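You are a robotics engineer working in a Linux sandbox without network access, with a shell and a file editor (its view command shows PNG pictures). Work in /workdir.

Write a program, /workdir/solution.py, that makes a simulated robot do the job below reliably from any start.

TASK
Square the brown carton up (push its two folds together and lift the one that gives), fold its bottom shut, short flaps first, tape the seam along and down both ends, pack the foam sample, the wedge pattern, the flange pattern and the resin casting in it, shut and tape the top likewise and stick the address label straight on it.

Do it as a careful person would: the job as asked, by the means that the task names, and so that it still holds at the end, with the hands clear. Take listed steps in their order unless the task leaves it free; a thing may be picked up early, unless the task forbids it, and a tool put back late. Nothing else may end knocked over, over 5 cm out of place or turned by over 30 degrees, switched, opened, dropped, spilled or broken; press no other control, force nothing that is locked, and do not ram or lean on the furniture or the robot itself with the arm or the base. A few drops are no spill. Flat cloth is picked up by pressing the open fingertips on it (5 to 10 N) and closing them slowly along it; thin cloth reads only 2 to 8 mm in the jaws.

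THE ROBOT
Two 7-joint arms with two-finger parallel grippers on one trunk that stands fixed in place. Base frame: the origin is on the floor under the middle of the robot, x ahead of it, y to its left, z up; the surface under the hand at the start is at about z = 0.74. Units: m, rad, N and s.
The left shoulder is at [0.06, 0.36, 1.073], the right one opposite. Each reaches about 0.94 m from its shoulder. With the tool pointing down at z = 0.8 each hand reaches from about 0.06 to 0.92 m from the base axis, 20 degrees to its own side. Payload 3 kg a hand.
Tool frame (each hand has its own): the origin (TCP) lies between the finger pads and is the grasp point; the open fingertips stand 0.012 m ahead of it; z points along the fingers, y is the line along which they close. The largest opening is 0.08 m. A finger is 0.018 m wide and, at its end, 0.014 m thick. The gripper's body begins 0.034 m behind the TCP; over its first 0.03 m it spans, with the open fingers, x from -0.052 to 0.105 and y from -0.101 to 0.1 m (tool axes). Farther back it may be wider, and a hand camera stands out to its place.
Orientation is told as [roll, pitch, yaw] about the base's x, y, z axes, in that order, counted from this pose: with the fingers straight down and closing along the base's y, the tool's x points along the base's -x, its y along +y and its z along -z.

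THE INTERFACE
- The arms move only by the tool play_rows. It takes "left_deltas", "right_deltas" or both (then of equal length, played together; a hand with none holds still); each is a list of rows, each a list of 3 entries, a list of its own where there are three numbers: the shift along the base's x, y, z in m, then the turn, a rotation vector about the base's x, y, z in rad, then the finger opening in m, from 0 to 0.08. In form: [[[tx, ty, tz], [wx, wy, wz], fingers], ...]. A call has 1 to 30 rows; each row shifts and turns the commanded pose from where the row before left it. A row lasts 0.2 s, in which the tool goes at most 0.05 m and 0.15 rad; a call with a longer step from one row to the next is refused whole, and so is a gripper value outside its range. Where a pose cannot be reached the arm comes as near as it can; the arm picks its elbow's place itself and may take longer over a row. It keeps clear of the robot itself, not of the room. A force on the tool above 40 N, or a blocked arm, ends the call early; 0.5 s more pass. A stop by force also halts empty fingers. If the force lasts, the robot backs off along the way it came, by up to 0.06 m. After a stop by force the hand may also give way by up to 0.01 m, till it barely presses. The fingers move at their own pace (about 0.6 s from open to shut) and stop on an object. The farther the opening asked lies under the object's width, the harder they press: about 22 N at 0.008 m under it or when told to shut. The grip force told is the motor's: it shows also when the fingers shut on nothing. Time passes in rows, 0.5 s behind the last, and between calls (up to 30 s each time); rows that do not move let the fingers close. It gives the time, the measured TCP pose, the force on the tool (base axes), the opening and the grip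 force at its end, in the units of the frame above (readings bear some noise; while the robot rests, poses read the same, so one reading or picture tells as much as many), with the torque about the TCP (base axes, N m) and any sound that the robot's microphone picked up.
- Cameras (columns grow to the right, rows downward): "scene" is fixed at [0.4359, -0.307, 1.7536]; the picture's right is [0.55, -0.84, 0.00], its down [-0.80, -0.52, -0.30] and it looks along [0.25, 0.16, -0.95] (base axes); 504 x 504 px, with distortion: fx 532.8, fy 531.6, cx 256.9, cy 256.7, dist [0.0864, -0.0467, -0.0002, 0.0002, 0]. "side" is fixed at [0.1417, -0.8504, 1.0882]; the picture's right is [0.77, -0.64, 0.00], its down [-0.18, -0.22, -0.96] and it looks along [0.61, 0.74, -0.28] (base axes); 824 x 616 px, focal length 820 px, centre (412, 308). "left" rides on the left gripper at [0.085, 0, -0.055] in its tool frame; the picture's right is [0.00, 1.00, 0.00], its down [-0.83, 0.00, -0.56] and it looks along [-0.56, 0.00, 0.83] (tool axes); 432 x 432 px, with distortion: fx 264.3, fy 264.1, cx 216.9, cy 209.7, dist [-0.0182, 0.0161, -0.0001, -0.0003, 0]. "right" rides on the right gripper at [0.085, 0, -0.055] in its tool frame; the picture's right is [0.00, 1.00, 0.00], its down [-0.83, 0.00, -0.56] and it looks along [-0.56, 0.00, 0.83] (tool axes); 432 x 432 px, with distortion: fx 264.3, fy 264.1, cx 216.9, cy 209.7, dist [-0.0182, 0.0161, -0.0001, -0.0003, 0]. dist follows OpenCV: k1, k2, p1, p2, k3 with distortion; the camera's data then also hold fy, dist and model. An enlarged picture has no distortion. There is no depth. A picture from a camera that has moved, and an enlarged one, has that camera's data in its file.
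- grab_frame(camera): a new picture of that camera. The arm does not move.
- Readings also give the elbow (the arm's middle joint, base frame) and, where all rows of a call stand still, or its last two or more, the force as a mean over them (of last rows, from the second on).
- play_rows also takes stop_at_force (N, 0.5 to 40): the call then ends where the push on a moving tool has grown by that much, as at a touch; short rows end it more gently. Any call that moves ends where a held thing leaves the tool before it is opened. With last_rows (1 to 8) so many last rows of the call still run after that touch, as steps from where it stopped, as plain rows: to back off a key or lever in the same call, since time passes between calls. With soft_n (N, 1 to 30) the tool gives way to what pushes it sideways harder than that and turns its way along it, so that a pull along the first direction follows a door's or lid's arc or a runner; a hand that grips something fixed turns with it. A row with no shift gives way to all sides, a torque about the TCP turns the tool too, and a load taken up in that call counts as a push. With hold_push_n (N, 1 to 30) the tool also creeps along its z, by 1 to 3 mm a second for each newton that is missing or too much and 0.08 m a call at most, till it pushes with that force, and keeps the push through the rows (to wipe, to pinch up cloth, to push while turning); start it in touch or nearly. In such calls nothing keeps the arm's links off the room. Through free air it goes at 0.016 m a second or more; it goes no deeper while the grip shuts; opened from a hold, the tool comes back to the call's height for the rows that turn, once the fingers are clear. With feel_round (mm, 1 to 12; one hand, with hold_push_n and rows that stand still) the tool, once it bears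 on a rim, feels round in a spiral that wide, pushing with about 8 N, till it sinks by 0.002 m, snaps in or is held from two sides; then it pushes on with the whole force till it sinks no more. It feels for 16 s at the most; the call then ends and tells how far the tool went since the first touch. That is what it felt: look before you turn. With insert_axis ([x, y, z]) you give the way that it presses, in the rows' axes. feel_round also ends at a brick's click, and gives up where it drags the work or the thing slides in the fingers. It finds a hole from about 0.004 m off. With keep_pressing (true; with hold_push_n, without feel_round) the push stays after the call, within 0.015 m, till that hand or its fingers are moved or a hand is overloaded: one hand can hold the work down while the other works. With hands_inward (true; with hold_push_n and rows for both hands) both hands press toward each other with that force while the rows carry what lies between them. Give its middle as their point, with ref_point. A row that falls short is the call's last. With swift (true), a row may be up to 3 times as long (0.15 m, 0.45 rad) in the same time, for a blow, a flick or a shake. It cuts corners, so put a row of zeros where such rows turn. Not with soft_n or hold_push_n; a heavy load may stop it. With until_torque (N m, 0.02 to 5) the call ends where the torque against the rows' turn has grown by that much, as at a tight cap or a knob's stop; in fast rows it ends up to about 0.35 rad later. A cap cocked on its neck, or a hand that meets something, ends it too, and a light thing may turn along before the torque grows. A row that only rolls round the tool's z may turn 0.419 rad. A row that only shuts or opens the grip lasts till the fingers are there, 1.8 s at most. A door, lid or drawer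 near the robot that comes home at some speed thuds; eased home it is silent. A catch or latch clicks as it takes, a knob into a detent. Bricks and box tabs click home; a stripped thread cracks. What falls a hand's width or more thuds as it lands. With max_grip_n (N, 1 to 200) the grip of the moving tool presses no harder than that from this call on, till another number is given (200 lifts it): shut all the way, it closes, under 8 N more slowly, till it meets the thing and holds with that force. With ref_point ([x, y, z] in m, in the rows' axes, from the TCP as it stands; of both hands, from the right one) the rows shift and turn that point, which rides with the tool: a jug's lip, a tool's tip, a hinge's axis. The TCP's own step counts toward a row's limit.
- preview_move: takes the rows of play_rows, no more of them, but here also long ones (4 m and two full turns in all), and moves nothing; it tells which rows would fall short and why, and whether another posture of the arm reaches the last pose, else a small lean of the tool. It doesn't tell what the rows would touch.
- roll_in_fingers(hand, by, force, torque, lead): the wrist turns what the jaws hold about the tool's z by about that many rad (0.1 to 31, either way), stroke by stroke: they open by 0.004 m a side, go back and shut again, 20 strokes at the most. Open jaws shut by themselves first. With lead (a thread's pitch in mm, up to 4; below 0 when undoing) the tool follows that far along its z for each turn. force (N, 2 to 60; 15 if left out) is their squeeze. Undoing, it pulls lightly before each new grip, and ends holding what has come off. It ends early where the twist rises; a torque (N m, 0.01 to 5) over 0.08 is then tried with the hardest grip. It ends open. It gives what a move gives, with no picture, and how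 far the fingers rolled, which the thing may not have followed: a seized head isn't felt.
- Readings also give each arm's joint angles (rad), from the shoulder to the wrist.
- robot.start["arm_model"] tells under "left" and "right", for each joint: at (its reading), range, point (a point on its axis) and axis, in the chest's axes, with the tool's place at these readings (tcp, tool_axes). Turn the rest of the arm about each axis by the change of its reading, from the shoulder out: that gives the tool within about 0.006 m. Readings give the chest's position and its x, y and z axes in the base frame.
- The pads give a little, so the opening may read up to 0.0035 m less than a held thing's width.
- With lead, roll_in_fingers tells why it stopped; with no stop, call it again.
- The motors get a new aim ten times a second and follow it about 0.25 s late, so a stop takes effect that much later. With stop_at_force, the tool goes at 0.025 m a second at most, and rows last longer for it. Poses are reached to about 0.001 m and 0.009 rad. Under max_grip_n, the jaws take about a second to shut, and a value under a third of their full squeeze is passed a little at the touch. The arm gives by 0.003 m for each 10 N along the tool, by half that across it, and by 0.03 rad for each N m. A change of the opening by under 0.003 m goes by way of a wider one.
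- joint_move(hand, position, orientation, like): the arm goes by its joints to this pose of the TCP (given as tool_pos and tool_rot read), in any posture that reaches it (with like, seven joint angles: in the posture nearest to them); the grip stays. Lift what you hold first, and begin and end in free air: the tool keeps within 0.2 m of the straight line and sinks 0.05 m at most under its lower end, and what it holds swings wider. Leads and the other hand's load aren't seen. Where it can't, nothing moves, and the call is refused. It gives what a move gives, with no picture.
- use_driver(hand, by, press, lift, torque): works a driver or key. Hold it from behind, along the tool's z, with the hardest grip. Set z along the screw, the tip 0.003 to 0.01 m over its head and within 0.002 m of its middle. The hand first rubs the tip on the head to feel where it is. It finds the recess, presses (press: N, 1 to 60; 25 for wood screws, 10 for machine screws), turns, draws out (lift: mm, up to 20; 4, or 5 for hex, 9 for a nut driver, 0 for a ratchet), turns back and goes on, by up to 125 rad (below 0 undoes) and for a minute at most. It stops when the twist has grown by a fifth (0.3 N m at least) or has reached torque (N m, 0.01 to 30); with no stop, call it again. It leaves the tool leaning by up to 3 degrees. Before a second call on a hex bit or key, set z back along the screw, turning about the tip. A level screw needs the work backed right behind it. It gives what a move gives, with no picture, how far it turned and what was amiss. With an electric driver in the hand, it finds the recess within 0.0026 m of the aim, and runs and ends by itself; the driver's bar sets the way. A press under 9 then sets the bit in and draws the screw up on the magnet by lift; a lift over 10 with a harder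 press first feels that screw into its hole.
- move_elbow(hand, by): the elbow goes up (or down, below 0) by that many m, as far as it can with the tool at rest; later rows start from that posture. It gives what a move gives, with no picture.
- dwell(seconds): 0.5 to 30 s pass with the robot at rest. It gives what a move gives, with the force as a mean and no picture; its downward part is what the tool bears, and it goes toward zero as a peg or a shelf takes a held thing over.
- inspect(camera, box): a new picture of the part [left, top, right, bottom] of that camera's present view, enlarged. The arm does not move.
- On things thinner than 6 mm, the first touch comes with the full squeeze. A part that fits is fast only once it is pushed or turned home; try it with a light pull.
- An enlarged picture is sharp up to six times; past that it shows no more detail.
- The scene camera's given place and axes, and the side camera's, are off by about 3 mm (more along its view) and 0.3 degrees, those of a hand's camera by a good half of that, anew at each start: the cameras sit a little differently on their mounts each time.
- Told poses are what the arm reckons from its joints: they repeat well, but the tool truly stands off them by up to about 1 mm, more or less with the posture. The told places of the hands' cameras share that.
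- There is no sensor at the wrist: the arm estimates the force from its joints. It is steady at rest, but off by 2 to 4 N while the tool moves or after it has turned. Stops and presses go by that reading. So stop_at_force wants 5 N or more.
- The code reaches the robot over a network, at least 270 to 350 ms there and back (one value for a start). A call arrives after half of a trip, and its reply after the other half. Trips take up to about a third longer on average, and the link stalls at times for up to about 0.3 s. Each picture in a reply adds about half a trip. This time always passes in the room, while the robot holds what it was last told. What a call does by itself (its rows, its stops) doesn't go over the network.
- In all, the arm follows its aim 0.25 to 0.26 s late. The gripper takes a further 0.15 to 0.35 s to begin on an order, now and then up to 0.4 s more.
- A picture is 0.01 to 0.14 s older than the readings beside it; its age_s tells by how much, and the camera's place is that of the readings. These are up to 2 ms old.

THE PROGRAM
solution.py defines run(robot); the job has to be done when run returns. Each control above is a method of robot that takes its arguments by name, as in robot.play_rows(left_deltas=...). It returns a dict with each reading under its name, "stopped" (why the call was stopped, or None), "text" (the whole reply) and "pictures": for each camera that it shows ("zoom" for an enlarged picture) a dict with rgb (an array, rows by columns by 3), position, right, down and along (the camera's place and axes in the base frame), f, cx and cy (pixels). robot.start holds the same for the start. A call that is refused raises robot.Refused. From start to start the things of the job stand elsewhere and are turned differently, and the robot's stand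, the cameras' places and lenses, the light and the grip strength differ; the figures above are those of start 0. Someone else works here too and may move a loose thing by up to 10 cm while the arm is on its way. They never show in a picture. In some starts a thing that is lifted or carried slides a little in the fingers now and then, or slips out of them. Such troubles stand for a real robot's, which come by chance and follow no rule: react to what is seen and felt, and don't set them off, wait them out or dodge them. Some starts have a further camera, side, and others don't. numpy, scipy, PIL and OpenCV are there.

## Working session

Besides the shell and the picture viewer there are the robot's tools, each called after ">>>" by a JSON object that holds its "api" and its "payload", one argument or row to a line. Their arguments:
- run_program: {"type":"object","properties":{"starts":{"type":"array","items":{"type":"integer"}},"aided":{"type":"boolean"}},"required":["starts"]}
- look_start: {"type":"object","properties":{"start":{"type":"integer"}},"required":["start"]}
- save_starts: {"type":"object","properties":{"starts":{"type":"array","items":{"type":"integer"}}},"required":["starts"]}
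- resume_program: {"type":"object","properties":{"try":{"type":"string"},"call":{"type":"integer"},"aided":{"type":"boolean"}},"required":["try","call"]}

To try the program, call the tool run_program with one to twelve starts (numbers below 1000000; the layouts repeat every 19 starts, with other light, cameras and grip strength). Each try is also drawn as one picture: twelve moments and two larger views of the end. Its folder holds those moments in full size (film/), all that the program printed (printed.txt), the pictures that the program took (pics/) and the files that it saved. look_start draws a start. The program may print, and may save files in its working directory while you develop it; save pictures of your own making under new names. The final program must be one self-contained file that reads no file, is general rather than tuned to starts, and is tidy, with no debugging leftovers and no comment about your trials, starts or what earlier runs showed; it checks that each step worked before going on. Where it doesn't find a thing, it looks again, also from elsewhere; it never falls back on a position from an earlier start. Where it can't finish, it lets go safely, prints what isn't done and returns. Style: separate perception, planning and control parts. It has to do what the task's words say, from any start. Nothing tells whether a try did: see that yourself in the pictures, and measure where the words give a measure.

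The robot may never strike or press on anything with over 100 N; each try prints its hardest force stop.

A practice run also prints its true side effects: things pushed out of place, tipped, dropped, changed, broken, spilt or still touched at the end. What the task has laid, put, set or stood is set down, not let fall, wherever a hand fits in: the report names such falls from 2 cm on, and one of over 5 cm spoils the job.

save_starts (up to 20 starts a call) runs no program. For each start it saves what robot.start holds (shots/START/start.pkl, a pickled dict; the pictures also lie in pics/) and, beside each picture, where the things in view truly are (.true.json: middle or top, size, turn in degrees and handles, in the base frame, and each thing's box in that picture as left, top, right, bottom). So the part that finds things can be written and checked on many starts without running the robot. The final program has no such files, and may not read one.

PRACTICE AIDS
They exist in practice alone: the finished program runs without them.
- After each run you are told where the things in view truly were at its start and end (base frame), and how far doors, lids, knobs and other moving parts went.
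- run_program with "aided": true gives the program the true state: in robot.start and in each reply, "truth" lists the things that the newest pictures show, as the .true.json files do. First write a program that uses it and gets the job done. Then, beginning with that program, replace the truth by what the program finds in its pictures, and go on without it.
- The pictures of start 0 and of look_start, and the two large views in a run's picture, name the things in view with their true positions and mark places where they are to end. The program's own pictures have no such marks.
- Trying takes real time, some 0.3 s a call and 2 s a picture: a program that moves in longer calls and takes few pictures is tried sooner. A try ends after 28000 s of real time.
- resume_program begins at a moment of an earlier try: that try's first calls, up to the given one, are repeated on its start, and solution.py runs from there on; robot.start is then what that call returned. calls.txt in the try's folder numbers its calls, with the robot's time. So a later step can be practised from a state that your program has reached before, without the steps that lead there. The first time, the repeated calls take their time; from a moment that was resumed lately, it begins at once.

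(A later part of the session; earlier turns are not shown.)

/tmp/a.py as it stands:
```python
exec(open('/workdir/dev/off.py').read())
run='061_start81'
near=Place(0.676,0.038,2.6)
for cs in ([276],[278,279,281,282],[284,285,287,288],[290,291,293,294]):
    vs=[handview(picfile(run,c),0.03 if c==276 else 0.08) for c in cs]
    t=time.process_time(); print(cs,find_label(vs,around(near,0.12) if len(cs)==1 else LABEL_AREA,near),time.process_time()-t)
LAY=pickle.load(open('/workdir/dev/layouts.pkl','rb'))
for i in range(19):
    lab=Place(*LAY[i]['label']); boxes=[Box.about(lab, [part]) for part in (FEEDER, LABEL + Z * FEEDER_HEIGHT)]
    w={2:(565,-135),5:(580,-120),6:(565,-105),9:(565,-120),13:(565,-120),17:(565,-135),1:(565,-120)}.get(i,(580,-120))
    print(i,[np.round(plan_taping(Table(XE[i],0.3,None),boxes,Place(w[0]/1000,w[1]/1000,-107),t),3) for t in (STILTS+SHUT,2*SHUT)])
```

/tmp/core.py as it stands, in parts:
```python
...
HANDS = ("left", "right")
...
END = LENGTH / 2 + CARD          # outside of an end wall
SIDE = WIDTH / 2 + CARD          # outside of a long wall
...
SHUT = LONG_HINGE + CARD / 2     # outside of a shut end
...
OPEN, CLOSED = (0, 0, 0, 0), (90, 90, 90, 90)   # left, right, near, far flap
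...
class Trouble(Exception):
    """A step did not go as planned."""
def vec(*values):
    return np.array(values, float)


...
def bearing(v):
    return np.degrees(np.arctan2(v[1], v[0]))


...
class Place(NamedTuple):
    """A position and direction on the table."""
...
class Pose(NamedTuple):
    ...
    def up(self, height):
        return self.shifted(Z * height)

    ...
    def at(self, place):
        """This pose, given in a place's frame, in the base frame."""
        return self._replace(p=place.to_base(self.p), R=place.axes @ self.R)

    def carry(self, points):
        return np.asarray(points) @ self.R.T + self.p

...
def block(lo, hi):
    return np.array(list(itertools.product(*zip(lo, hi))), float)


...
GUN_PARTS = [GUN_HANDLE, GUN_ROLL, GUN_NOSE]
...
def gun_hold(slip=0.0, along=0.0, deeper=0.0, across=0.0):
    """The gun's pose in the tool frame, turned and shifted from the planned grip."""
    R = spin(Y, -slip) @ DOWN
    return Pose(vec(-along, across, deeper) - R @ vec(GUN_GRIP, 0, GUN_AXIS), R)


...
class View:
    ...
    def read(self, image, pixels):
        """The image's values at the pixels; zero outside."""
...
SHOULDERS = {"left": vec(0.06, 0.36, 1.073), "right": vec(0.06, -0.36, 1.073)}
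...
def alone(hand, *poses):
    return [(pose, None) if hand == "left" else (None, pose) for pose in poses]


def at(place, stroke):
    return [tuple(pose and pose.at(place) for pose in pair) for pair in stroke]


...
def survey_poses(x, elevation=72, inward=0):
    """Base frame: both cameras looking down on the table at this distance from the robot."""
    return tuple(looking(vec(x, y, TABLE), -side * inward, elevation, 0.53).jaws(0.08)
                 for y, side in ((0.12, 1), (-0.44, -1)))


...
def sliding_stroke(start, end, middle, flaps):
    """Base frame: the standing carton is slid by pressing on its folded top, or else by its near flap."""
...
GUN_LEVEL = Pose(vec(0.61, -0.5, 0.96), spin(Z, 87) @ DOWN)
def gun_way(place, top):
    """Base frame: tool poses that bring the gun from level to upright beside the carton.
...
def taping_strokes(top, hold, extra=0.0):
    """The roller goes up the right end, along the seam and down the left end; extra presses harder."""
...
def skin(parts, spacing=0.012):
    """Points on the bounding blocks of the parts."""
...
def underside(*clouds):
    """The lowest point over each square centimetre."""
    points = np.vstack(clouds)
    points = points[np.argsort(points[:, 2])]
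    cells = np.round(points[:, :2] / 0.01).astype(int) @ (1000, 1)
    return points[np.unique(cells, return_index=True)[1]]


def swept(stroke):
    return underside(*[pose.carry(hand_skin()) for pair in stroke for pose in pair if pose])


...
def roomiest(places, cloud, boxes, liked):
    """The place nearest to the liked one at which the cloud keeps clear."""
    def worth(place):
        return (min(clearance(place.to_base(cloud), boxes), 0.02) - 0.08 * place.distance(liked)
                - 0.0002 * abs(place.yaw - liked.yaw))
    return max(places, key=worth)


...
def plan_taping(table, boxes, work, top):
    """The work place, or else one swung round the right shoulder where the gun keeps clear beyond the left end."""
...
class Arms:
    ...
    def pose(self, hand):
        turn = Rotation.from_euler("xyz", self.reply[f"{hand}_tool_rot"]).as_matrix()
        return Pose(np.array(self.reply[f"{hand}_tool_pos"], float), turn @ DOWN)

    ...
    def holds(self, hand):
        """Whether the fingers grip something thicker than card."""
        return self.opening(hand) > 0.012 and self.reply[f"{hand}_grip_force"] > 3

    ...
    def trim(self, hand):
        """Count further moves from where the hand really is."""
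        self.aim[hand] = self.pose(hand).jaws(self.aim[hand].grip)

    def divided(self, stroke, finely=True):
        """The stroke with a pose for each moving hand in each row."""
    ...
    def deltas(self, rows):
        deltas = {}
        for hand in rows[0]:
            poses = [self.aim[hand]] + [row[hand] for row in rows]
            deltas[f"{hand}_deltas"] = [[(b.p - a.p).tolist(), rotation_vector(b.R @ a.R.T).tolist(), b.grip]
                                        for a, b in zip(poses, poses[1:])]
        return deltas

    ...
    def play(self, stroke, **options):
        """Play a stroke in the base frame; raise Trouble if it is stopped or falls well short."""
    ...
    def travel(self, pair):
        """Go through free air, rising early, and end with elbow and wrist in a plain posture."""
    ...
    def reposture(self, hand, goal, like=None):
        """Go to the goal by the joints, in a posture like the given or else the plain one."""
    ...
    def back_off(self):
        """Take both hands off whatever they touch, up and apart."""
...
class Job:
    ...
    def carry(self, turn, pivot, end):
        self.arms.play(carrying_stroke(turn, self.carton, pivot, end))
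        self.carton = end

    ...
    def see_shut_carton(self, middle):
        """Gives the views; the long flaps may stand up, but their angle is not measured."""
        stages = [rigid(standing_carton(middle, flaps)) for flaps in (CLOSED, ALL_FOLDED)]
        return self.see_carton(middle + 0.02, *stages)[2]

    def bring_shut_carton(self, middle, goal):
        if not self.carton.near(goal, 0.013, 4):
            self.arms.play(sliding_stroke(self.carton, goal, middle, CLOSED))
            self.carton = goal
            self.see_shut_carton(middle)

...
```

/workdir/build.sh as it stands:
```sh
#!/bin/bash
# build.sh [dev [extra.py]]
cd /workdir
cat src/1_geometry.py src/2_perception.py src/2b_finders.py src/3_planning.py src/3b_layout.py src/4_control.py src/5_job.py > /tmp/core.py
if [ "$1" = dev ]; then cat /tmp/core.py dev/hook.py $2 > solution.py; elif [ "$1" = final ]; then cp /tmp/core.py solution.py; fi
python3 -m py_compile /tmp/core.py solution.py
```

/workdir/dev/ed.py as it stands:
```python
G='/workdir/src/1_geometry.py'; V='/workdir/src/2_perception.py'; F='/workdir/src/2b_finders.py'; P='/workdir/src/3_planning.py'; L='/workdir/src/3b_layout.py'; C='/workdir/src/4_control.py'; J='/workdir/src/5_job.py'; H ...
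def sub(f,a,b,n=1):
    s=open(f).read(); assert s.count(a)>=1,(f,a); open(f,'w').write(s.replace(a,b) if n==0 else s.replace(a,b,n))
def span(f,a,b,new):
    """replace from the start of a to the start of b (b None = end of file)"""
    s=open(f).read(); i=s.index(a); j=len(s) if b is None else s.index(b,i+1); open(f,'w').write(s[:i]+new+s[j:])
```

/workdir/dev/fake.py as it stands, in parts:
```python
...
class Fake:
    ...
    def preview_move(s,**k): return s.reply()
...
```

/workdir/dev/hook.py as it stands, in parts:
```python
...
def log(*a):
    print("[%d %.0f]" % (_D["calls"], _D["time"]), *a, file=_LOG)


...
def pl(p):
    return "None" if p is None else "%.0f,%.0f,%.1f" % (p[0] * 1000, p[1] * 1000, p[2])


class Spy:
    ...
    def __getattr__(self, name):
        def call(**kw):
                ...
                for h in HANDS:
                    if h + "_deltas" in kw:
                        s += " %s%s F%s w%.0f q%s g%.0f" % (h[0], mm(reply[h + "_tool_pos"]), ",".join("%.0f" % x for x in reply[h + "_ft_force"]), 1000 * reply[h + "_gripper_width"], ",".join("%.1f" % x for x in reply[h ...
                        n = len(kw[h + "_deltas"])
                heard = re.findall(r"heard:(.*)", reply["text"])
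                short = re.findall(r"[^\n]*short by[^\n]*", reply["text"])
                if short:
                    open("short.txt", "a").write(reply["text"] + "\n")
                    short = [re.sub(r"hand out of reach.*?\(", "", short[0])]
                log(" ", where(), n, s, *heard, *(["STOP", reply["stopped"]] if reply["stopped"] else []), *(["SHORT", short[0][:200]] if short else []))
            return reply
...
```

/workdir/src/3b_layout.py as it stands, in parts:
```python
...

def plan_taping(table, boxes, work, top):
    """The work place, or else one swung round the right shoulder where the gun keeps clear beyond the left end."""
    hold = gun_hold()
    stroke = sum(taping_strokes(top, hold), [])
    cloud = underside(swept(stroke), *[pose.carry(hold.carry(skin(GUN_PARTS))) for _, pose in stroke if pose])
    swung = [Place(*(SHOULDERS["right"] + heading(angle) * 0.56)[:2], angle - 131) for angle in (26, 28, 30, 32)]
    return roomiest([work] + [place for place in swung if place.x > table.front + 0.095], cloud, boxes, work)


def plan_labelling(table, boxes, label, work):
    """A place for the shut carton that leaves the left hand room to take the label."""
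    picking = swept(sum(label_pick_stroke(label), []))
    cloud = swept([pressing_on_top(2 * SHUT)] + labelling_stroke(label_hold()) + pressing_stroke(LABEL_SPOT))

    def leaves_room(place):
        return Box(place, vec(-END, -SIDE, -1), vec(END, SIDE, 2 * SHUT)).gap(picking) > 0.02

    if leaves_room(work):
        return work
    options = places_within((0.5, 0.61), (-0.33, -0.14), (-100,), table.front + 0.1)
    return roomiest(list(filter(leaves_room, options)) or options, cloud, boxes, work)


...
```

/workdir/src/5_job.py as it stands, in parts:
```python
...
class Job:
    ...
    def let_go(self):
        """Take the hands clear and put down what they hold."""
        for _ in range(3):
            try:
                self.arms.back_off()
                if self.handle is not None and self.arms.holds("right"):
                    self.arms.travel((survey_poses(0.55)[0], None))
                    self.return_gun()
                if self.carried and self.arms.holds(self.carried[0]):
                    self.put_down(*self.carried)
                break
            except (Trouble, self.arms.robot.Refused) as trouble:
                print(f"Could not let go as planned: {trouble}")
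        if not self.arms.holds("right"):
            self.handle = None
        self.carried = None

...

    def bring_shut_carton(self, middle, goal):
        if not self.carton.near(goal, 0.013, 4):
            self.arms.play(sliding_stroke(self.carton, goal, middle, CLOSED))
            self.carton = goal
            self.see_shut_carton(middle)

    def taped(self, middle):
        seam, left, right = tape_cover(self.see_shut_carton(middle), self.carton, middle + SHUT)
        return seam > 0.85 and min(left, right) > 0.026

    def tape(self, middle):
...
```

```bash
cd /workdir; head -50 runs/062_start81/log.txt | cut -c1-300
```

```text
[228 613] STEP 13 tape the top
[229 615]   tape/taped/see_shut_carton/see_carton/travel 2  l517,56,1101 F-0,5,-1 w80 q0.4,-0.1,0.1,2.1,0.1,1.0,-0.7 g0 r432,-235,1101 F-1,0,-0 w80 q0.7,-0.6,-0.4,2.6,-0.2,1.1,-0.1 g0
[231 615] SEE tape/taped/see_shut_carton 589,-123,-106.3 stage 1 [] score 0.89 d-0.5,-0.6,0.7 h50 a89 [87. 88. 47. 41.] cpu0.1
[231 615] TAPE_COVER [0. 0. 0.] cpu0.0
[232 623]   tape/bring_shut_carton 30  l549,25,853 F1,2,4 w35 q0.2,0.5,0.3,2.1,0.9,0.5,-2.0 g0 r522,-155,854 F-1,-6,13 w35 q2.3,-0.6,-2.0,2.5,0.2,0.1,-1.4 g0
[233 626]   tape/bring_shut_carton 14  l549,25,984 F-2,4,-1 w79 q0.2,0.2,0.3,2.1,0.7,0.8,-1.8 g0 r521,-152,983 F-2,1,0 w78 q1.7,-0.4,-1.4,2.5,0.2,0.4,-1.3 g0
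[234 629]   tape/bring_shut_carton/see_shut_carton/see_carton/travel 8  l441,105,1102 F0,2,-0 w79 q0.2,-0.4,0.4,2.4,0.2,1.0,-0.6 g0 r394,-195,1101 F1,-0,2 w78 q0.8,-0.7,-0.3,2.6,-0.2,1.1,-0.1 g0
[236 629] SEE tape/bring_shut_carton/see_shut_carton 555,-97,-120.1 stage 0 [] score 0.81 d1.0,0.8,-0.1 h50 a89 [88. 88. 51. 49.] cpu0.1
[237 634]   tape/take_gun/ready_gun/see_gun/travel 15  r563,-731,969 F-1,-0,1 w78 q0.2,0.5,-0.9,1.9,0.5,1.0,-1.0 g0
[238 636] JM tape/take_gun/ready_gun/see_gun/travel/reposture right 564,-731,969 [-0.6  0.3 -0.   1.9  0.   0.9 -0.7] None
[239 636] FIND_GUN 537,-733,2.3 d2.4,-0.5,0.3 side 1 1.94 cpu0.2
[240 638]   tape/take_gun 4  r576,-731,850 F-0,2,0 w78 q-0.6,0.6,-0.0,1.9,0.0,0.7,-0.7 g0
[242 643]   tape/take_gun 12  r595,-730,768 F-0,1,0 w22 q-0.6,0.8,-0.0,1.8,0.0,0.6,-0.7 g22
[243 643] HANDLE_SEEN 1.3 1,-0 true slip 0.0 handle at 60,-0,-1 cpu0.0
[244 646]   tape/take_gun 7  r595,-731,869 F-2,2,-5 w22 q-0.6,0.6,-0.0,1.8,0.0,0.8,-0.7 g22
[245 653]   tape/lay_tape 30  r446,-340,1001 F0,-1,-4 w22 q-0.2,-0.3,0.8,2.9,-1.5,1.1,-0.3 g22
[246 655]   tape/lay_tape 4  r426,-321,1005 F-0,1,-3 w22 q0.1,-0.4,0.6,3.0,-1.9,1.2,-0.1 g22
[247 655] HANDLE_SEEN -0.7 2,-0 true slip -0.9 handle at 61,0,-2 cpu0.0
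[248 655] GUN_SEEN None cpu0.0
[249 662]   tape/lay_tape 25  l600,-21,855 F-2,3,11 w34 q0.2,0.7,0.3,1.7,0.5,0.8,-2.0 g0
[250 663]   tape/lay_tape 22  r425,-322,1000 F-0,1,-3 w22 q0.1,-0.4,0.6,3.0,-1.9,1.2,-0.1 g22 SHORT right row 1: the arm would meet the robot's body; short by 0.004 m and 0.017 rad)
[251 664]   tape/lay_tape 21  r425,-322,1000 F0,1,-4 w22 q0.1,-0.4,0.6,3.0,-1.9,1.2,-0.1 g22 SHORT right row 1: the arm would meet the robot's body; short by 0.01 m and 0.052 rad)
[252 665]   tape/lay_tape 20  r425,-322,1000 F1,1,-4 w22 q0.1,-0.4,0.6,3.0,-1.9,1.2,-0.1 g22 SHORT right row 1: the arm would meet the robot's body; short by 0.019 m and 0.087 rad)
[253 666]   tape/lay_tape 19  r425,-322,1000 F1,1,-4 w22 q0.1,-0.4,0.6,3.0,-1.9,1.2,-0.1 g22 SHORT right row 1: the arm would meet the robot's body; short by 0.028 m and 0.122 rad)
[254 671]   tape/lay_tape/lift_left_hand 23  l779,211,1090 F-2,1,-1 w0 q0.0,0.7,0.3,1.1,-0.2,1.4,-3.4 g17
[255 672]   tape/lay_tape 18  r425,-322,1000 F-0,1,-5 w22 q0.1,-0.4,0.6,3.0,-1.9,1.2,-0.1 g21 SHORT right row 1: the arm would meet the robot's body; short by 0.009 m and 0.0 rad)
[256 673]   tape/lay_tape 17  r425,-322,1000 F-0,1,-5 w22 q0.1,-0.4,0.6,3.0,-1.9,1.2,-0.1 g22 SHORT right row 1: the arm would meet the robot's body; short by 0.018 m and 0.0 rad)
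[257 674]   tape/lay_tape 16  r425,-322,1000 F-0,2,-5 w22 q0.1,-0.4,0.6,3.0,-1.9,1.2,-0.1 g22 SHORT right row 1: the arm would meet the robot's body; short by 0.026 m and 0.0 rad)
[257 674] TROUBLE a pose is out of reach
[260 677]   let_go/back_off 4  l780,211,1121 F-1,1,-2 w0 q0.0,0.7,0.3,1.0,-0.2,1.5,-3.4 g18
[261 678]   let_go/back_off 4  r425,-322,1000 F-0,1,-3 w22 q0.1,-0.4,0.6,3.0,-1.9,1.2,-0.1 g22 SHORT right row 1: the arm would meet the robot's body; short by 0.007 m and 0.0 rad)
[262 679]   let_go/back_off 3  r425,-322,1000 F-0,1,-4 w22 q0.1,-0.4,0.6,3.0,-1.9,1.2,-0.1 g22 SHORT right row 1: the arm would meet the robot's body; short by 0.015 m and 0.0 rad)
[263 680]   let_go/back_off 2  r425,-322,1000 F-0,1,-4 w22 q0.1,-0.4,0.6,3.0,-1.9,1.2,-0.1 g22 SHORT right row 1: the arm would meet the robot's body; short by 0.022 m and 0.0 rad)
[264 683]   let_go/back_off 12  l740,220,1181 F-0,-0,-1 w0 q-0.0,0.5,0.3,1.1,-0.2,1.6,-3.4 g17
[265 684]   let_go/back_off 12  r425,-322,1000 F0,1,-3 w22 q0.1,-0.4,0.6,3.0,-1.9,1.2,-0.1 g22 SHORT right row 1: the arm would meet the robot's body; short by 0.005 m and 0.0 rad)
[266 685]   let_go/back_off 11  r425,-322,1000 F1,1,-3 w22 q0.1,-0.4,0.6,3.0,-1.9,1.2,-0.1 g22 SHORT right row 1: the arm would meet the robot's body; short by 0.011 m and 0.0 rad)
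[267 686]   let_go/back_off 10  r425,-322,1000 F0,1,-3 w22 q0.1,-0.4,0.6,3.0,-1.9,1.2,-0.1 g22 SHORT right row 1: the arm would meet the robot's body; short by 0.016 m and 0.0 rad)
[268 687]   let_go/back_off 9  r425,-322,1000 F0,1,-3 w22 q0.1,-0.4,0.6,3.0,-1.9,1.2,-0.1 g22 SHORT right row 1: the arm would meet the robot's body; short by 0.021 m and 0.0 rad)
[269 694]   let_go/travel 27  l453,119,1166 F2,6,-2 w80 q0.1,-0.2,0.3,2.0,0.2,1.6,0.4 g0
[270 695]   let_go/return_gun 21  r425,-322,1000 F1,1,-3 w22 q0.1,-0.4,0.6,3.0,-1.9,1.2,-0.1 g22 SHORT right row 1: the arm would meet the robot's body; short by 0.035 m and 0.052 rad)
[271 696]   let_go/back_off 4  r425,-322,1000 F0,1,-3 w22 q0.1,-0.4,0.6,3.0,-1.9,1.2,-0.1 g22 SHORT right row 1: the arm would meet the robot's body; short by 0.007 m and 0.0 rad)
[272 697]   let_go/back_off 3  r425,-322,1000 F0,1,-3 w22 q0.1,-0.4,0.6,3.0,-1.9,1.2,-0.1 g22 SHORT right row 1: the arm would meet the robot's body; short by 0.015 m and 0.0 rad)
[273 698]   let_go/back_off 2  r425,-322,1000 F0,1,-3 w22 q0.1,-0.4,0.6,3.0,-1.9,1.2,-0.1 g22 SHORT right row 1: the arm would meet the robot's body; short by 0.022 m and 0.0 rad)
[274 699]   let_go/back_off 12  r425,-322,1000 F1,1,-3 w22 q0.1,-0.4,0.6,3.0,-1.9,1.2,-0.1 g22 SHORT right row 1: the arm would meet the robot's body; short by 0.005 m and 0.0 rad)
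[275 700]   let_go/back_off 11  r425,-322,1000 F0,1,-3 w22 q0.1,-0.4,0.6,3.0,-1.9,1.2,-0.1 g22 SHORT right row 1: the arm would meet the robot's body; short by 0.011 m and 0.0 rad)
[276 701]   let_go/back_off 10  r425,-322,1000 F0,1,-3 w22 q0.1,-0.4,0.6,3.0,-1.9,1.2,-0.1 g22 SHORT right row 1: the arm would meet the robot's body; short by 0.016 m and 0.0 rad)
[277 702]   let_go/back_off 9  r425,-322,1000 F0,1,-3 w22 q0.1,-0.4,0.6,3.0,-1.9,1.2,-0.1 g22 SHORT right row 1: the arm would meet the robot's body; short by 0.021 m and 0.0 rad)
[278 703]   let_go/travel 2  l453,119,1166 F1,4,-2 w80 q0.1,-0.2,0.3,2.0,0.2,1.6,0.4 g0
[279 704]   let_go/return_gun 21  r425,-322,1000 F0,1,-3 w22 q0.1,-0.4,0.6,3.0,-1.9,1.2,-0.1 g22 SHORT right row 1: the arm would meet the robot's body; short by 0.035 m and 0.052 rad)
[280 705]   let_go/back_off 4  r425,-322,1000 F0,1,-3 w22 q0.1,-0.4,0.6,3.0,-1.9,1.2,-0.1 g22 SHORT right row 1: the arm would meet the robot's body; short by 0.007 m and 0.0 rad)
```

View /workdir/runs/062_start81/film.png

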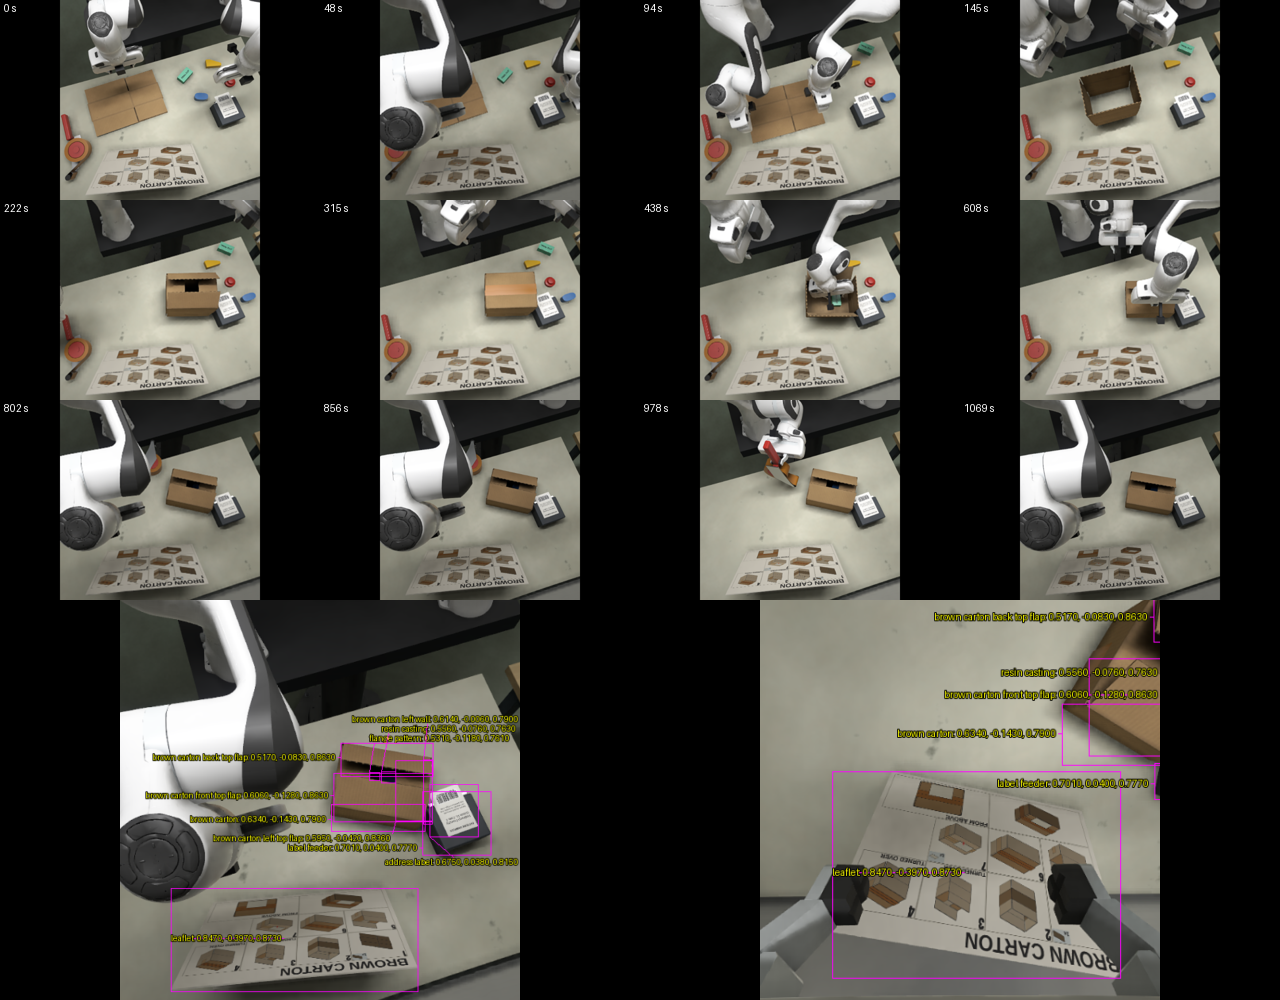

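```bash
cd /workdir; cat > /tmp/x.py <<'E'
SUBST = False
def main(job, n):
    A = job.arms
    for h in HANDS: A.trim(h)
    st = taping_strokes(2 * SHUT, gun_hold())
    for x, y in [(0.55,-0.135),(0.535,-0.135),(0.525,-0.135),(0.515,-0.135),(0.535,-0.12),(0.525,-0.12),(0.515,-0.12),(0.505,-0.105),(0.505,-0.075),(0.505,-0.05)]:
        for d in (-135,-131,-127,-123,-119):
            p = Place(x, y, 0); p = p._replace(yaw=bearing(p.origin - SHOULDERS["right"]) + d)
            s = [q for q in alone("right", gun_way(p, 2*SHUT)[-1]) + at(p, st.anchor + st.onto_top + st.along_top + st.down_end) if q[1]]
            text = A.robot.r.preview_move(**A.deltas(A.divided(s[:30], finely=False)))["text"]
            log(pl(p), d, re.sub(r"\s+", " ", text)[:230])
E
./build.sh dev /tmp/x.py
```

```text
(no output)
```

>>> {"api": "resume_program", "payload": {
  "try": "061_start81",
  "call": 241,
  "aided": true
}}

```text
start 81: the program ran to its end; ended at 657 s after 50 calls; force stops 0; side effects: tape gun is still touched; picture: runs/063_start81/film.png
truly, at the start (base frame, m): foam sample middle [0.446, -0.087, 0.755], turned 122.0 degrees; brown carton inside top [0.443, -0.35, 0.823], turned -88.0 degrees; wedge pattern middle [0.425, 0.083, 0.753], turned 77.0 degrees; flange pattern middle [0.553, 0.13, 0.755], turned -100.0 degrees; resin casting middle [0.587, -0.048, 0.757], turned 71.0 degrees; address label middle [0.675, 0.038, 0.815], turned -87.0 degrees; brown carton left bottom flap middle [0.399, -0.321, 0.748], turned to 0.0 degrees (shut 90.0, open 0.0); brown carton front bottom flap middle [0.397, -0.352, 0.742], turned to 0.0 degrees (shut 90.0, open 0.0); brown carton left wall middle [0.484, -0.318, 0.748], turned to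 2.0 degrees (shut 90.0, open 0.0); label feeder middle [0.701, 0.039, 0.777], turned -87.0 degrees; brown carton back bottom flap middle [0.403, -0.511, 0.751], turned to 0.0 degrees (shut 90.0, open 0.0); brown carton back wall middle [0.491, -0.508, 0.751], turned to 178.0 degrees (shut 90.0, open 0.0); brown carton right bottom flap middle [0.408, -0.541, 0.745], turned to -0.0 degrees (shut 90.0, open 0.0); brown carton left top flap middle [0.569, -0.315, 0.748], turned to 0.0 degrees (shut 90.0, open 0.0); brown carton front top flap middle [0.574, -0.345, 0.742], turned to 0.0 degrees (shut 90.0, open 0.0); brown carton right wall middle [0.493, -0.538, 0.745], turned to 2.0 degrees (shut 90.0, open 0.0)
truly, at the end (base frame, m): brown carton middle [0.668, -0.145, 0.79], turned -107.0 degrees; flange pattern middle [0.561, -0.144, 0.762], turned -115.0 degrees; resin casting middle [0.578, -0.094, 0.763], turned -15.0 degrees; address label middle [0.675, 0.038, 0.815], turned -87.0 degrees; red tape gun middle [0.518, -0.38, 0.969], turned 46.0 degrees; brown carton right top flap middle [0.568, -0.191, 0.836], turned to 87.5 degrees (shut 90.0, open 0.0); brown carton right wall middle [0.557, -0.23, 0.79], turned to 89.2 degrees (shut 90.0, open 0.0); brown carton back top flap middle [0.539, -0.109, 0.866], turned to 46.6 degrees (shut 90.0, open 0.0); brown carton front top flap middle [0.642, -0.138, 0.869], turned to 41.4 degrees (shut 90.0, open 0.0); brown carton left top flap middle [0.61, -0.055, 0.836], turned to 87.2 degrees (shut 90.0, open 0.0); brown carton right bottom flap middle [0.568, -0.191, 0.745], turned to 89.7 degrees (shut 90.0, open 0.0); brown carton left wall middle [0.621, -0.016, 0.79], turned to 89.2 degrees (shut 90.0,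 open 0.0); brown carton back wall middle [0.51, -0.1, 0.79], turned to 90.8 degrees (shut 90.0, open 0.0); brown carton back bottom flap middle [0.549, -0.112, 0.742], turned to 90.0 degrees (shut 90.0, open 0.0); brown carton front bottom flap middle [0.629, -0.134, 0.742], turned to 90.0 degrees (shut 90.0, open 0.0); leaflet middle [0.847, -0.397, 0.873], turned -103.0 degrees
truly, parts that move: brown carton left bottom flap turns from 90 (shut) to 0 (open) degrees: 0 at the start, 0 to 89.7 on the way, 89.7 at the end; brown carton front bottom flap turns from 90 (shut) to 0 (open) degrees: 0 at the start, 0 to 90 on the way, 90 at the end; brown carton left wall turns from 90 (shut) to 0 (open) degrees: 2 at the start, 2 to 89.2 on the way, 89.2 at the end; brown carton back bottom flap turns from 90 (shut) to 0 (open) degrees: 0 at the start, 0 to 90 on the way, 90 at the end; brown carton back wall turns from 90 (shut) to 0 (open) degrees: 178 at the start, 90.8 to 178 on the way, 90.8 at the end; brown carton right bottom flap turns from 90 (shut) to 0 (open) degrees: -0 at the start, -0 to 89.7 on the way, 89.7 at the end; brown carton left top flap turns from 90 (shut) to 0 (open) degrees: 0 at the start, 0 to 87.2 on the way, 87.2 at the end; brown carton front top flap turns from 90 (shut) to 0 (open) degrees: 0 at the start, 0 to 41.4 on the way, 41.4 at the end
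```

```bash
cd /workdir; cut -c10-200 runs/063_start81/log.txt | sed 's/preview: //; s/hand out of reach//; s/nothing moved//'
```

```text
 550,-135,-110.3 -135 right hand would fall short: row 14, 15, 16, 17, 18, 19, 20, 21, 22, 23, 24, 25 (row 14: the arm would meet the other arm; short by 0.136 m and 0.0 rad; another posture 
 550,-135,-106.3 -131 every row is in reach
 550,-135,-102.3 -127 every row is in reach
 550,-135,-98.3 -123 every row is in reach
 550,-135,-94.3 -119 right hand would fall short: row 1, 17, 18, 19, 20, 21, 22, 23, 24, 25 (row 1: joint 5 at its end (1 is at the shoulder); short by 0.011 m and 0.087 rad; another posture 
 535,-135,-109.7 -135 right hand would fall short: row 14, 15, 16, 17, 18, 19, 20, 21, 22, 23, 24, 25 (row 14: the arm would meet the other arm; short by 0.119 m and 0.0 rad; another posture 
 535,-135,-105.7 -131 every row is in reach
 535,-135,-101.7 -127 every row is in reach
 535,-135,-97.7 -123 every row is in reach
 535,-135,-93.7 -119 right hand would fall short: row 1, 17, 18, 19, 20, 21, 22, 23, 24, 25 (row 1: joint 5 at its end (1 is at the shoulder); short by 0.01 m and 0.087 rad; another posture o
 525,-135,-109.2 -135 right hand would fall short: row 14, 15, 16, 17, 18, 19, 20, 21, 22, 23, 24, 25 (row 14: the arm would meet the other arm; short by 0.1 m and 0.0 rad; another posture of
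 525,-135,-105.2 -131 right hand would fall short: row 15, 16, 17, 18, 19, 20, 21, 22, 23, 24, 25 (row 15: joint 2, 5, 6 at its end (1 is at the shoulder); short by 0.01 m and 0.052 rad; anot
 525,-135,-101.2 -127 every row is in reach
 525,-135,-97.2 -123 every row is in reach
 525,-135,-93.2 -119 right hand would fall short: row 17, 18, 19, 20, 21, 22, 23, 24, 25 (row 17: joint 2, 5 at its end (1 is at the shoulder); short by 0.02 m and 0.087 rad; another posture 
 515,-135,-108.7 -135 right hand would fall short: row 1, 2, 3, 4, 5, 6, 7, 8, 9, 10 (row 1: the arm would meet the robot's body; short by 0.004 m and 0.0 rad; another posture of the arm reac
 515,-135,-104.7 -131 right hand would fall short: row 15, 16, 17, 18, 19, 20, 21, 22, 23, 24, 25 (row 15: joint 2, 5, 6 at its end (1 is at the shoulder); short by 0.01 m and 0.052 rad; anot
 515,-135,-100.7 -127 every row is in reach
 515,-135,-96.7 -123 every row is in reach
 515,-135,-92.7 -119 every row is in reach
 535,-120,-108.2 -135 right hand would fall short: row 14, 15, 16, 17, 18, 19, 20, 21, 22, 23, 24, 25 (row 14: the arm would meet the other arm; short by 0.117 m and 0.0 rad; another posture 
 535,-120,-104.2 -131 every row is in reach
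 535,-120,-100.2 -127 every row is in reach
 535,-120,-96.2 -123 every row is in reach
 535,-120,-92.2 -119 right hand would fall short: row 1, 17, 18, 19, 20, 21, 22, 23, 24, 25 (row 1: joint 5 at its end (1 is at the shoulder); short by 0.005 m and 0.105 rad; another posture 
 525,-120,-107.7 -135 right hand would fall short: row 14, 15, 16, 17, 18, 19, 20, 21, 22, 23, 24, 25 (row 14: joint 2, 5, 6 at its end (1 is at the shoulder); short by 0.021 m and 0.017 rad;
 525,-120,-103.7 -131 every row is in reach
 525,-120,-99.7 -127 every row is in reach
 525,-120,-95.7 -123 every row is in reach
 525,-120,-91.7 -119 right hand would fall short: row 17, 18, 19, 20, 21, 22, 23, 24, 25 (row 17: joint 2, 5 at its end (1 is at the shoulder); short by 0.02 m and 0.087 rad; another posture 
 515,-120,-107.2 -135 right hand would fall short: row 14, 15, 16, 17, 18, 19, 20, 21, 22, 23, 24, 25 (row 14: joint 2, 5, 6 at its end (1 is at the shoulder); short by 0.012 m and 0.017 rad;
 515,-120,-103.2 -131 right hand would fall short: row 15, 16, 17, 18, 19, 20, 21, 22, 23, 24, 25 (row 15: joint 2, 5, 6 at its end (1 is at the shoulder); short by 0.01 m and 0.052 rad; anot
 515,-120,-99.2 -127 every row is in reach
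 515,-120,-95.2 -123 every row is in reach
 515,-120,-91.2 -119 right hand would fall short: row 17, 18, 19, 20, 21, 22, 23, 24, 25 (row 17: joint 2, 5 at its end (1 is at the shoulder); short by 0.02 m and 0.087 rad; another posture 
 505,-105,-105.2 -135 right hand would fall short: row 2, 3, 4, 5, 6, 7, 8, 9, 10 (row 2: the arm would meet the robot's body; short by 0.074 m and 0.332 rad; another posture of the arm reach
 505,-105,-101.2 -131 right hand would fall short: row 15, 16, 17, 18, 19, 20, 21, 22, 23, 24, 25 (row 15: joint 2, 5, 6 at its end (1 is at the shoulder); short by 0.01 m and 0.052 rad; anot
 505,-105,-97.2 -127 every row is in reach
 505,-105,-93.2 -123 every row is in reach
 505,-105,-89.2 -119 right hand would fall short: row 17, 18, 19, 20, 21, 22, 23, 24, 25 (row 17: joint 2, 5 at its end (1 is at the shoulder); short by 0.02 m and 0.087 rad; another posture 
 505,-75,-102.4 -135 right hand would fall short: row 14, 15, 16, 17, 18, 19, 20, 21, 22, 23, 24, 25 (row 14: joint 2, 5, 6 at its end (1 is at the shoulder); short by 0.021 m and 0.017 rad; 
 505,-75,-98.4 -131 every row is in reach
 505,-75,-94.4 -127 every row is in reach
 505,-75,-90.4 -123 every row is in reach
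 505,-75,-86.4 -119 right hand would fall short: row 1, 17, 18, 19, 20, 21, 22, 23, 24, 25 (row 1: joint 5 at its end (1 is at the shoulder); short by 0.009 m and 0.087 rad; another posture o
 505,-50,-100.1 -135 every row is in reach
 505,-50,-96.1 -131 every row is in reach
 505,-50,-92.1 -127 every row is in reach
 505,-50,-88.1 -123 every row is in reach
 505,-50,-84.1 -119 right hand would fall short: row 1, 17, 18, 19, 20, 21, 22, 23, 24, 25 (row 1: joint 5 at its end (1 is at the shoulder); short by 0.009 m and 0.052 rad; another posture o
 END 
```

```bash
cd /workdir; cat > /tmp/e.py <<'E'
exec(open('/workdir/dev/ed.py').read())
span(L,"def plan_taping(","def plan_labelling",'''def plan_taping(table, boxes, work, top):
    """The work place, or else a nearer one at which the gun keeps clear of the things beyond the left end."""
    hold = gun_hold()
    stroke = sum(taping_strokes(top, hold), [])
    cloud = underside(swept(stroke), skin([block((-END, -SIDE, 0), (END, SIDE, 0.01))]),
                      *[pose.carry(hold.carry(skin(GUN_PARTS))) for _, pose in stroke if pose])
    nearer = [Place(x, -0.135, bearing(vec(x, -0.135, 0) - SHOULDERS["right"]) - 127)
              for x in (0.55, 0.535, 0.52) if x > table.front + 0.095]
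    return roomiest([work] + nearer, cloud, boxes, work)


''')
span(J,"    def bring_shut_carton(","    def taped",'''    def bring_shut_carton(self, middle, goal):
        for slides in range(3):
            if self.carton.near(goal, 0.013 + 0.006 * slides, 4 + slides):
                return
            self.arms.play(sliding_stroke(self.carton, goal, middle, CLOSED))
            self.carton = goal
            self.see_shut_carton(middle)
        raise Trouble("the carton doesn't slide into place")

''')
sub(J,'''        for _ in range(3):
            try:
                self.arms.back_off()
                if self.handle is not None and self.arms.holds("right"):
                    self.arms.travel((survey_poses(0.55)[0], None))
''','''        for failures in range(3):
            try:
                self.arms.back_off()
                if self.handle is not None and self.arms.holds("right"):
                    self.arms.travel((survey_poses(0.55)[0], None))
                    if failures:
                        self.arms.reposture("right", GUN_LEVEL.up(0.15))
''')
E
python3 /tmp/e.py; echo 'SUBST = False' > /tmp/x.py; ./build.sh dev /tmp/x.py; sed -i '/^run=/,/^    t=time/d' /tmp/a.py; python3 /tmp/a.py | grep -v "0.58,   -0.12, -107.  \]), array(\[   0.58"
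```

```text
1 [array([   0.565,   -0.12 , -107.   ]), array([   0.565,   -0.12 , -107.   ])]
2 [array([   0.535,   -0.135, -101.654]), array([   0.535,   -0.135, -101.654])]
5 [array([   0.52 ,   -0.135, -100.935]), array([   0.52 ,   -0.135, -100.935])]
6 [array([   0.535,   -0.135, -101.654]), array([   0.535,   -0.135, -101.654])]
9 [array([   0.55 ,   -0.135, -102.336]), array([   0.55 ,   -0.135, -102.336])]
13 [array([   0.565,   -0.12 , -107.   ]), array([   0.565,   -0.12 , -107.   ])]
17 [array([   0.565,   -0.135, -107.   ]), array([   0.55 ,   -0.135, -102.336])]
```

>>> {"api": "resume_program", "payload": {
  "try": "061_start81",
  "call": 228,
  "aided": true
}}

```text
start 81: the program ran to its end; ended at 860 s after 97 calls; force stops 0; side effects: none; picture: runs/064_start81/film.png
truly, at the start (base frame, m): foam sample middle [0.446, -0.087, 0.755], turned 122.0 degrees; brown carton inside top [0.443, -0.35, 0.823], turned -88.0 degrees; wedge pattern middle [0.425, 0.083, 0.753], turned 77.0 degrees; flange pattern middle [0.553, 0.13, 0.755], turned -100.0 degrees; resin casting middle [0.587, -0.048, 0.757], turned 71.0 degrees; address label middle [0.675, 0.038, 0.815], turned -87.0 degrees; brown carton left bottom flap middle [0.399, -0.321, 0.748], turned to 0.0 degrees (shut 90.0, open 0.0); brown carton front bottom flap middle [0.397, -0.352, 0.742], turned to 0.0 degrees (shut 90.0, open 0.0); brown carton left wall middle [0.484, -0.318, 0.748], turned to 2.0 degrees (shut 90.0, open 0.0); label feeder middle [0.701, 0.039, 0.777], turned -87.0 degrees; brown carton back bottom flap middle [0.403, -0.511, 0.751], turned to 0.0 degrees (shut 90.0, open 0.0); brown carton back wall middle [0.491, -0.508, 0.751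], turned to 178.0 degrees (shut 90.0, open 0.0); brown carton right bottom flap middle [0.408, -0.541, 0.745], turned to -0.0 degrees (shut 90.0, open 0.0); brown carton left top flap middle [0.569, -0.315, 0.748], turned to 0.0 degrees (shut 90.0, open 0.0); brown carton front top flap middle [0.574, -0.345, 0.742], turned to 0.0 degrees (shut 90.0, open 0.0); brown carton right wall middle [0.493, -0.538, 0.745], turned to 2.0 degrees (shut 90.0, open 0.0)
truly, at the end (base frame, m): brown carton middle [0.596, -0.178, 0.79], turned -101.0 degrees; address label middle [0.478, -0.132, 0.84], turned 171.0 degrees; brown carton right top flap middle [0.501, -0.234, 0.834], turned to 89.9 degrees (shut 90.0, open 0.0); brown carton left top flap middle [0.528, -0.094, 0.834], turned to 89.9 degrees (shut 90.0, open 0.0); brown carton back top flap middle [0.474, -0.157, 0.838], turned to 90.2 degrees (shut 90.0, open 0.0); brown carton right wall middle [0.494, -0.274, 0.79], turned to 89.2 degrees (shut 90.0, open 0.0); brown carton left wall middle [0.535, -0.054, 0.79], turned to 89.2 degrees (shut 90.0, open 0.0); brown carton front top flap middle [0.556, -0.17, 0.838], turned to 90.2 degrees (shut 90.0, open 0.0); brown carton back wall middle [0.434, -0.15, 0.79], turned to 90.8 degrees (shut 90.0, open 0.0); brown carton back bottom flap middle [0.474, -0.157, 0.742], turned to 90.0 degrees (shut 90.0, open 0.0); label feeder middle [0.7, 0.039, 0.777], turned -87.0 degrees
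truly, parts that move: brown carton left bottom flap turns from 90 (shut) to 0 (open) degrees: 0 at the start, 0 to 89.7 on the way, 89.7 at the end; brown carton front bottom flap turns from 90 (shut) to 0 (open) degrees: 0 at the start, 0 to 90 on the way, 90 at the end; brown carton left wall turns from 90 (shut) to 0 (open) degrees: 2 at the start, 2 to 89.2 on the way, 89.2 at the end; brown carton back bottom flap turns from 90 (shut) to 0 (open) degrees: 0 at the start, 0 to 90 on the way, 90 at the end; brown carton back wall turns from 90 (shut) to 0 (open) degrees: 178 at the start, 90.8 to 178 on the way, 90.8 at the end; brown carton right bottom flap turns from 90 (shut) to 0 (open) degrees: -0 at the start, -0 to 89.7 on the way, 89.7 at the end; brown carton left top flap turns from 90 (shut) to 0 (open) degrees: 0 at the start, 0 to 90 on the way, 89.9 at the end; brown carton front top flap turns from 90 (shut) to 0 (open) degrees: 0 at the start, 0 to 90.3 on the way, 90.2 at the end
Could not tape the top: stopped in row 28 (right hand): the held thing left the tool; the commanded pose is now the measured one
All done.
```

```bash
cd /workdir; head -48 runs/064_start81/log.txt | cut -c1-220
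```

```text
[228 613] STEP 13 tape the top
[229 615]   tape/taped/see_shut_carton/see_carton/travel 2  l517,56,1101 F-0,5,-1 w80 q0.4,-0.1,0.1,2.1,0.1,1.0,-0.7 g0 r432,-236,1101 F-1,0,-1 w80 q0.7,-0.6,-0.4,2.6,-0.2,1.1,-0.1 g0
[231 615] SEE tape/taped/see_shut_carton 589,-123,-106.3 stage 1 [] score 0.88 cpu0.1
[231 615] TAPE_COVER [0. 0. 0.] cpu0.0
[232 623]   tape/bring_shut_carton 30  l538,-46,854 F3,3,2 w35 q0.3,0.5,0.3,2.0,0.8,0.5,-1.9 g0 r504,-222,855 F4,5,8 w34 q2.0,-0.6,-1.9,2.6,0.2,0.2,-1.6 g0
[233 626]   tape/bring_shut_carton 12  l537,-46,984 F1,3,-4 w78 q0.4,0.3,0.3,2.0,0.7,0.7,-1.7 g0 r503,-222,983 F-1,1,1 w78 q1.4,-0.5,-1.2,2.6,0.2,0.5,-1.4 g0
[234 628]   tape/bring_shut_carton/see_shut_carton/see_carton/travel 8  l432,37,1101 F1,4,-1 w78 q0.3,-0.3,0.3,2.3,0.1,1.0,-0.5 g0 r374,-261,1100 F1,0,0 w78 q0.6,-0.8,-0.2,2.7,-0.2,1.1,-0.3 g0
[236 628] SEE tape/bring_shut_carton/see_shut_carton 520,-134,-100.9 stage 1 [] score 0.90 cpu0.1
[237 633]   tape/take_gun/ready_gun/see_gun/travel 14  r565,-731,969 F-1,-0,0 w78 q0.1,0.5,-0.8,1.9,0.4,1.0,-0.9 g0
[238 633] FIND_GUN 537,-733,2.3 d2.0,-0.6,0.3 side 1 1.86 cpu0.2
[239 636]   tape/take_gun 4  r575,-731,850 F-1,2,2 w78 q0.0,0.7,-0.7,1.9,0.6,0.8,-1.0 g0
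[241 640]   tape/take_gun 12  r594,-730,769 F1,0,1 w22 q-0.1,0.9,-0.6,1.7,0.7,0.7,-1.1 g22
[242 640] HANDLE_SEEN 2.3 1,-0 true slip -0.1 handle at 59,-0,-0 cpu0.0
[243 643]   tape/take_gun 7  r595,-730,868 F-1,-1,-4 w22 q0.0,0.7,-0.7,1.8,0.6,0.9,-1.0 g23
[244 649]   tape/lay_tape 30  r517,-424,991 F-2,2,3 w0 q0.6,-0.2,-0.5,2.7,-1.7,0.9,-0.6 g17 STOP stopped in row 28 (right hand): the held thing left the tool; the commanded pose is now the measured one
[244 649] TROUBLE stopped in row 28 (right hand): the held thing left the tool; the commanded pose is now the measured one
[247 652]   let_go/back_off 4  l432,37,1131 F-1,2,-3 w78 q0.3,-0.3,0.3,2.2,0.1,1.1,-0.5 g0
[248 653]   let_go/back_off 4  r507,-408,1013 F-1,0,1 w0 q0.6,-0.3,-0.4,2.7,-1.6,1.0,-0.6 g17
[249 657]   let_go/back_off 12  l433,37,1192 F-1,3,-3 w78 q0.3,-0.3,0.3,2.1,0.1,1.2,-0.5 g0
[250 660]   let_go/back_off 12  r507,-408,1074 F-1,1,2 w0 q0.6,-0.5,-0.4,2.7,-1.5,1.1,-0.8 g17
[251 663]   tape/taped/see_shut_carton/see_carton/travel 13  l434,37,1100 F0,5,-0 w78 q0.3,-0.2,0.3,2.3,0.1,1.0,-0.5 g0 r375,-261,1101 F0,0,-0 w80 q0.6,-0.8,-0.3,2.7,-0.2,1.1,-0.2 g0
[253 663] SEE tape/taped/see_shut_carton 520,-134,-100.9 stage 1 [] score 0.90 cpu0.1
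[253 663] TAPE_COVER [0. 0. 0.] cpu0.0
[254 668]   tape/take_gun/ready_gun/see_gun/travel 14  r565,-732,968 F-1,1,1 w80 q0.2,0.5,-0.9,1.9,0.5,1.0,-1.0 g0
[255 671] JM tape/take_gun/ready_gun/see_gun/travel/reposture right 565,-731,969 [-0.6  0.3 -0.   1.9  0.   0.9 -0.7] None
[256 671] FIND_GUN 611,-653,74.0 d-0.2,-0.1,-1.0 side 1 1.61 cpu0.2
[257 674]   tape/take_gun/ready_gun/see_gun/travel 10  r618,-626,969 F-2,-0,0 w80 q-0.6,0.3,0.2,1.9,-0.1,0.9,-1.7 g0
[258 674] FIND_GUN 612,-652,75.0 d0.9,1.2,-0.0 side 1 1.81 cpu0.2
[259 676]   tape/take_gun 4  r622,-615,850 F-1,1,1 w80 q-0.6,0.5,0.2,2.0,-0.1,0.7,-1.6 g0
[261 681]   tape/take_gun 12  r627,-596,768 F-1,0,-0 w22 q-0.5,0.7,0.1,1.9,-0.2,0.5,-1.6 g22
[262 681] HANDLE_SEEN 1.2 1,0 true slip -0.2 handle at 59,1,-1 cpu0.0
[263 684]   tape/take_gun 7  r627,-596,869 F-0,-1,-4 w22 q-0.6,0.5,0.2,2.0,-0.1,0.7,-1.6 g22
[264 688]   tape/take_gun 19  r610,-500,1050 F1,0,-3 w22 q-0.5,0.1,0.3,2.0,-0.0,1.0,-1.7 g21
[265 695]   tape/lay_tape 30  r488,-398,1000 F-1,0,-3 w22 q-0.3,-0.3,0.5,2.9,-2.1,0.9,-0.1 g22
[266 697]   tape/lay_tape 4  r472,-386,1005 F1,0,-3 w22 q-0.6,-0.5,0.8,3.0,-2.8,1.0,0.4 g22
[267 697] HANDLE_SEEN -1.6 3,0 true slip -2.0 handle at 59,0,-2 cpu0.0
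[268 697] GUN_SEEN [-2.931 -0.     0.001  0.001] cpu0.0
[269 703]   tape/lay_tape 22  l538,-46,854 F-3,4,14 w36 q0.4,0.5,0.3,2.0,0.8,0.5,-1.9 g2
[270 709]   tape/lay_tape 22  r472,-372,952 F-2,-3,-3 w22 q-1.1,-0.5,1.4,3.0,-2.7,1.1,0.9 g22  rip
[271 716]   tape/lay_tape 30  l587,138,1013 F-1,-0,-1 w0 q0.1,0.2,0.2,1.9,0.3,1.2,-2.1 g16 r513,-164,1029 F-1,-0,8 w22 q-0.9,-1.3,1.5,2.5,-2.2,0.1,0.0 g22  rip, rip
[272 718]   tape/lay_tape 8  l632,231,1092 F-2,0,-2 w0 q0.1,0.1,0.2,1.9,-0.0,1.2,-3.1 g17 r513,-164,1029 F-1,2,8 w22 q-0.9,-1.3,1.5,2.5,-2.2,0.1,0.0 g22
[273 727]   tape/lay_tape 29  r575,155,910 F-0,0,-5 w22 q0.8,0.8,0.2,1.6,-1.9,1.5,-2.0 g22  rip, rip, rip
[274 728] ELBOW [0.17 0.34 1.38]
[275 728] PREVIEW every row is in reach
[276 734]   tape/lay_tape 20  l578,-125,852 F-5,6,11 w0 q0.4,0.8,0.5,1.5,-0.5,0.9,-2.3 g17
[277 738]   tape/lay_tape 15  r574,149,875 F0,0,-3 w23 q0.9,0.9,0.2,1.6,-1.9,1.5,-2.0 g22  rip, rip
[278 742]   tape/lay_tape/lift_left_hand 16  l632,231,1091 F-0,-0,-2 w0 q-0.3,0.1,0.5,1.9,-0.1,1.1,-3.1 g17
[279 748]   tape/lay_tape 28  r480,-333,1080 F-1,3,-3 w22 q0.3,-0.6,-0.1,3.0,-2.6,0.8,-0.3 g22  snap
```

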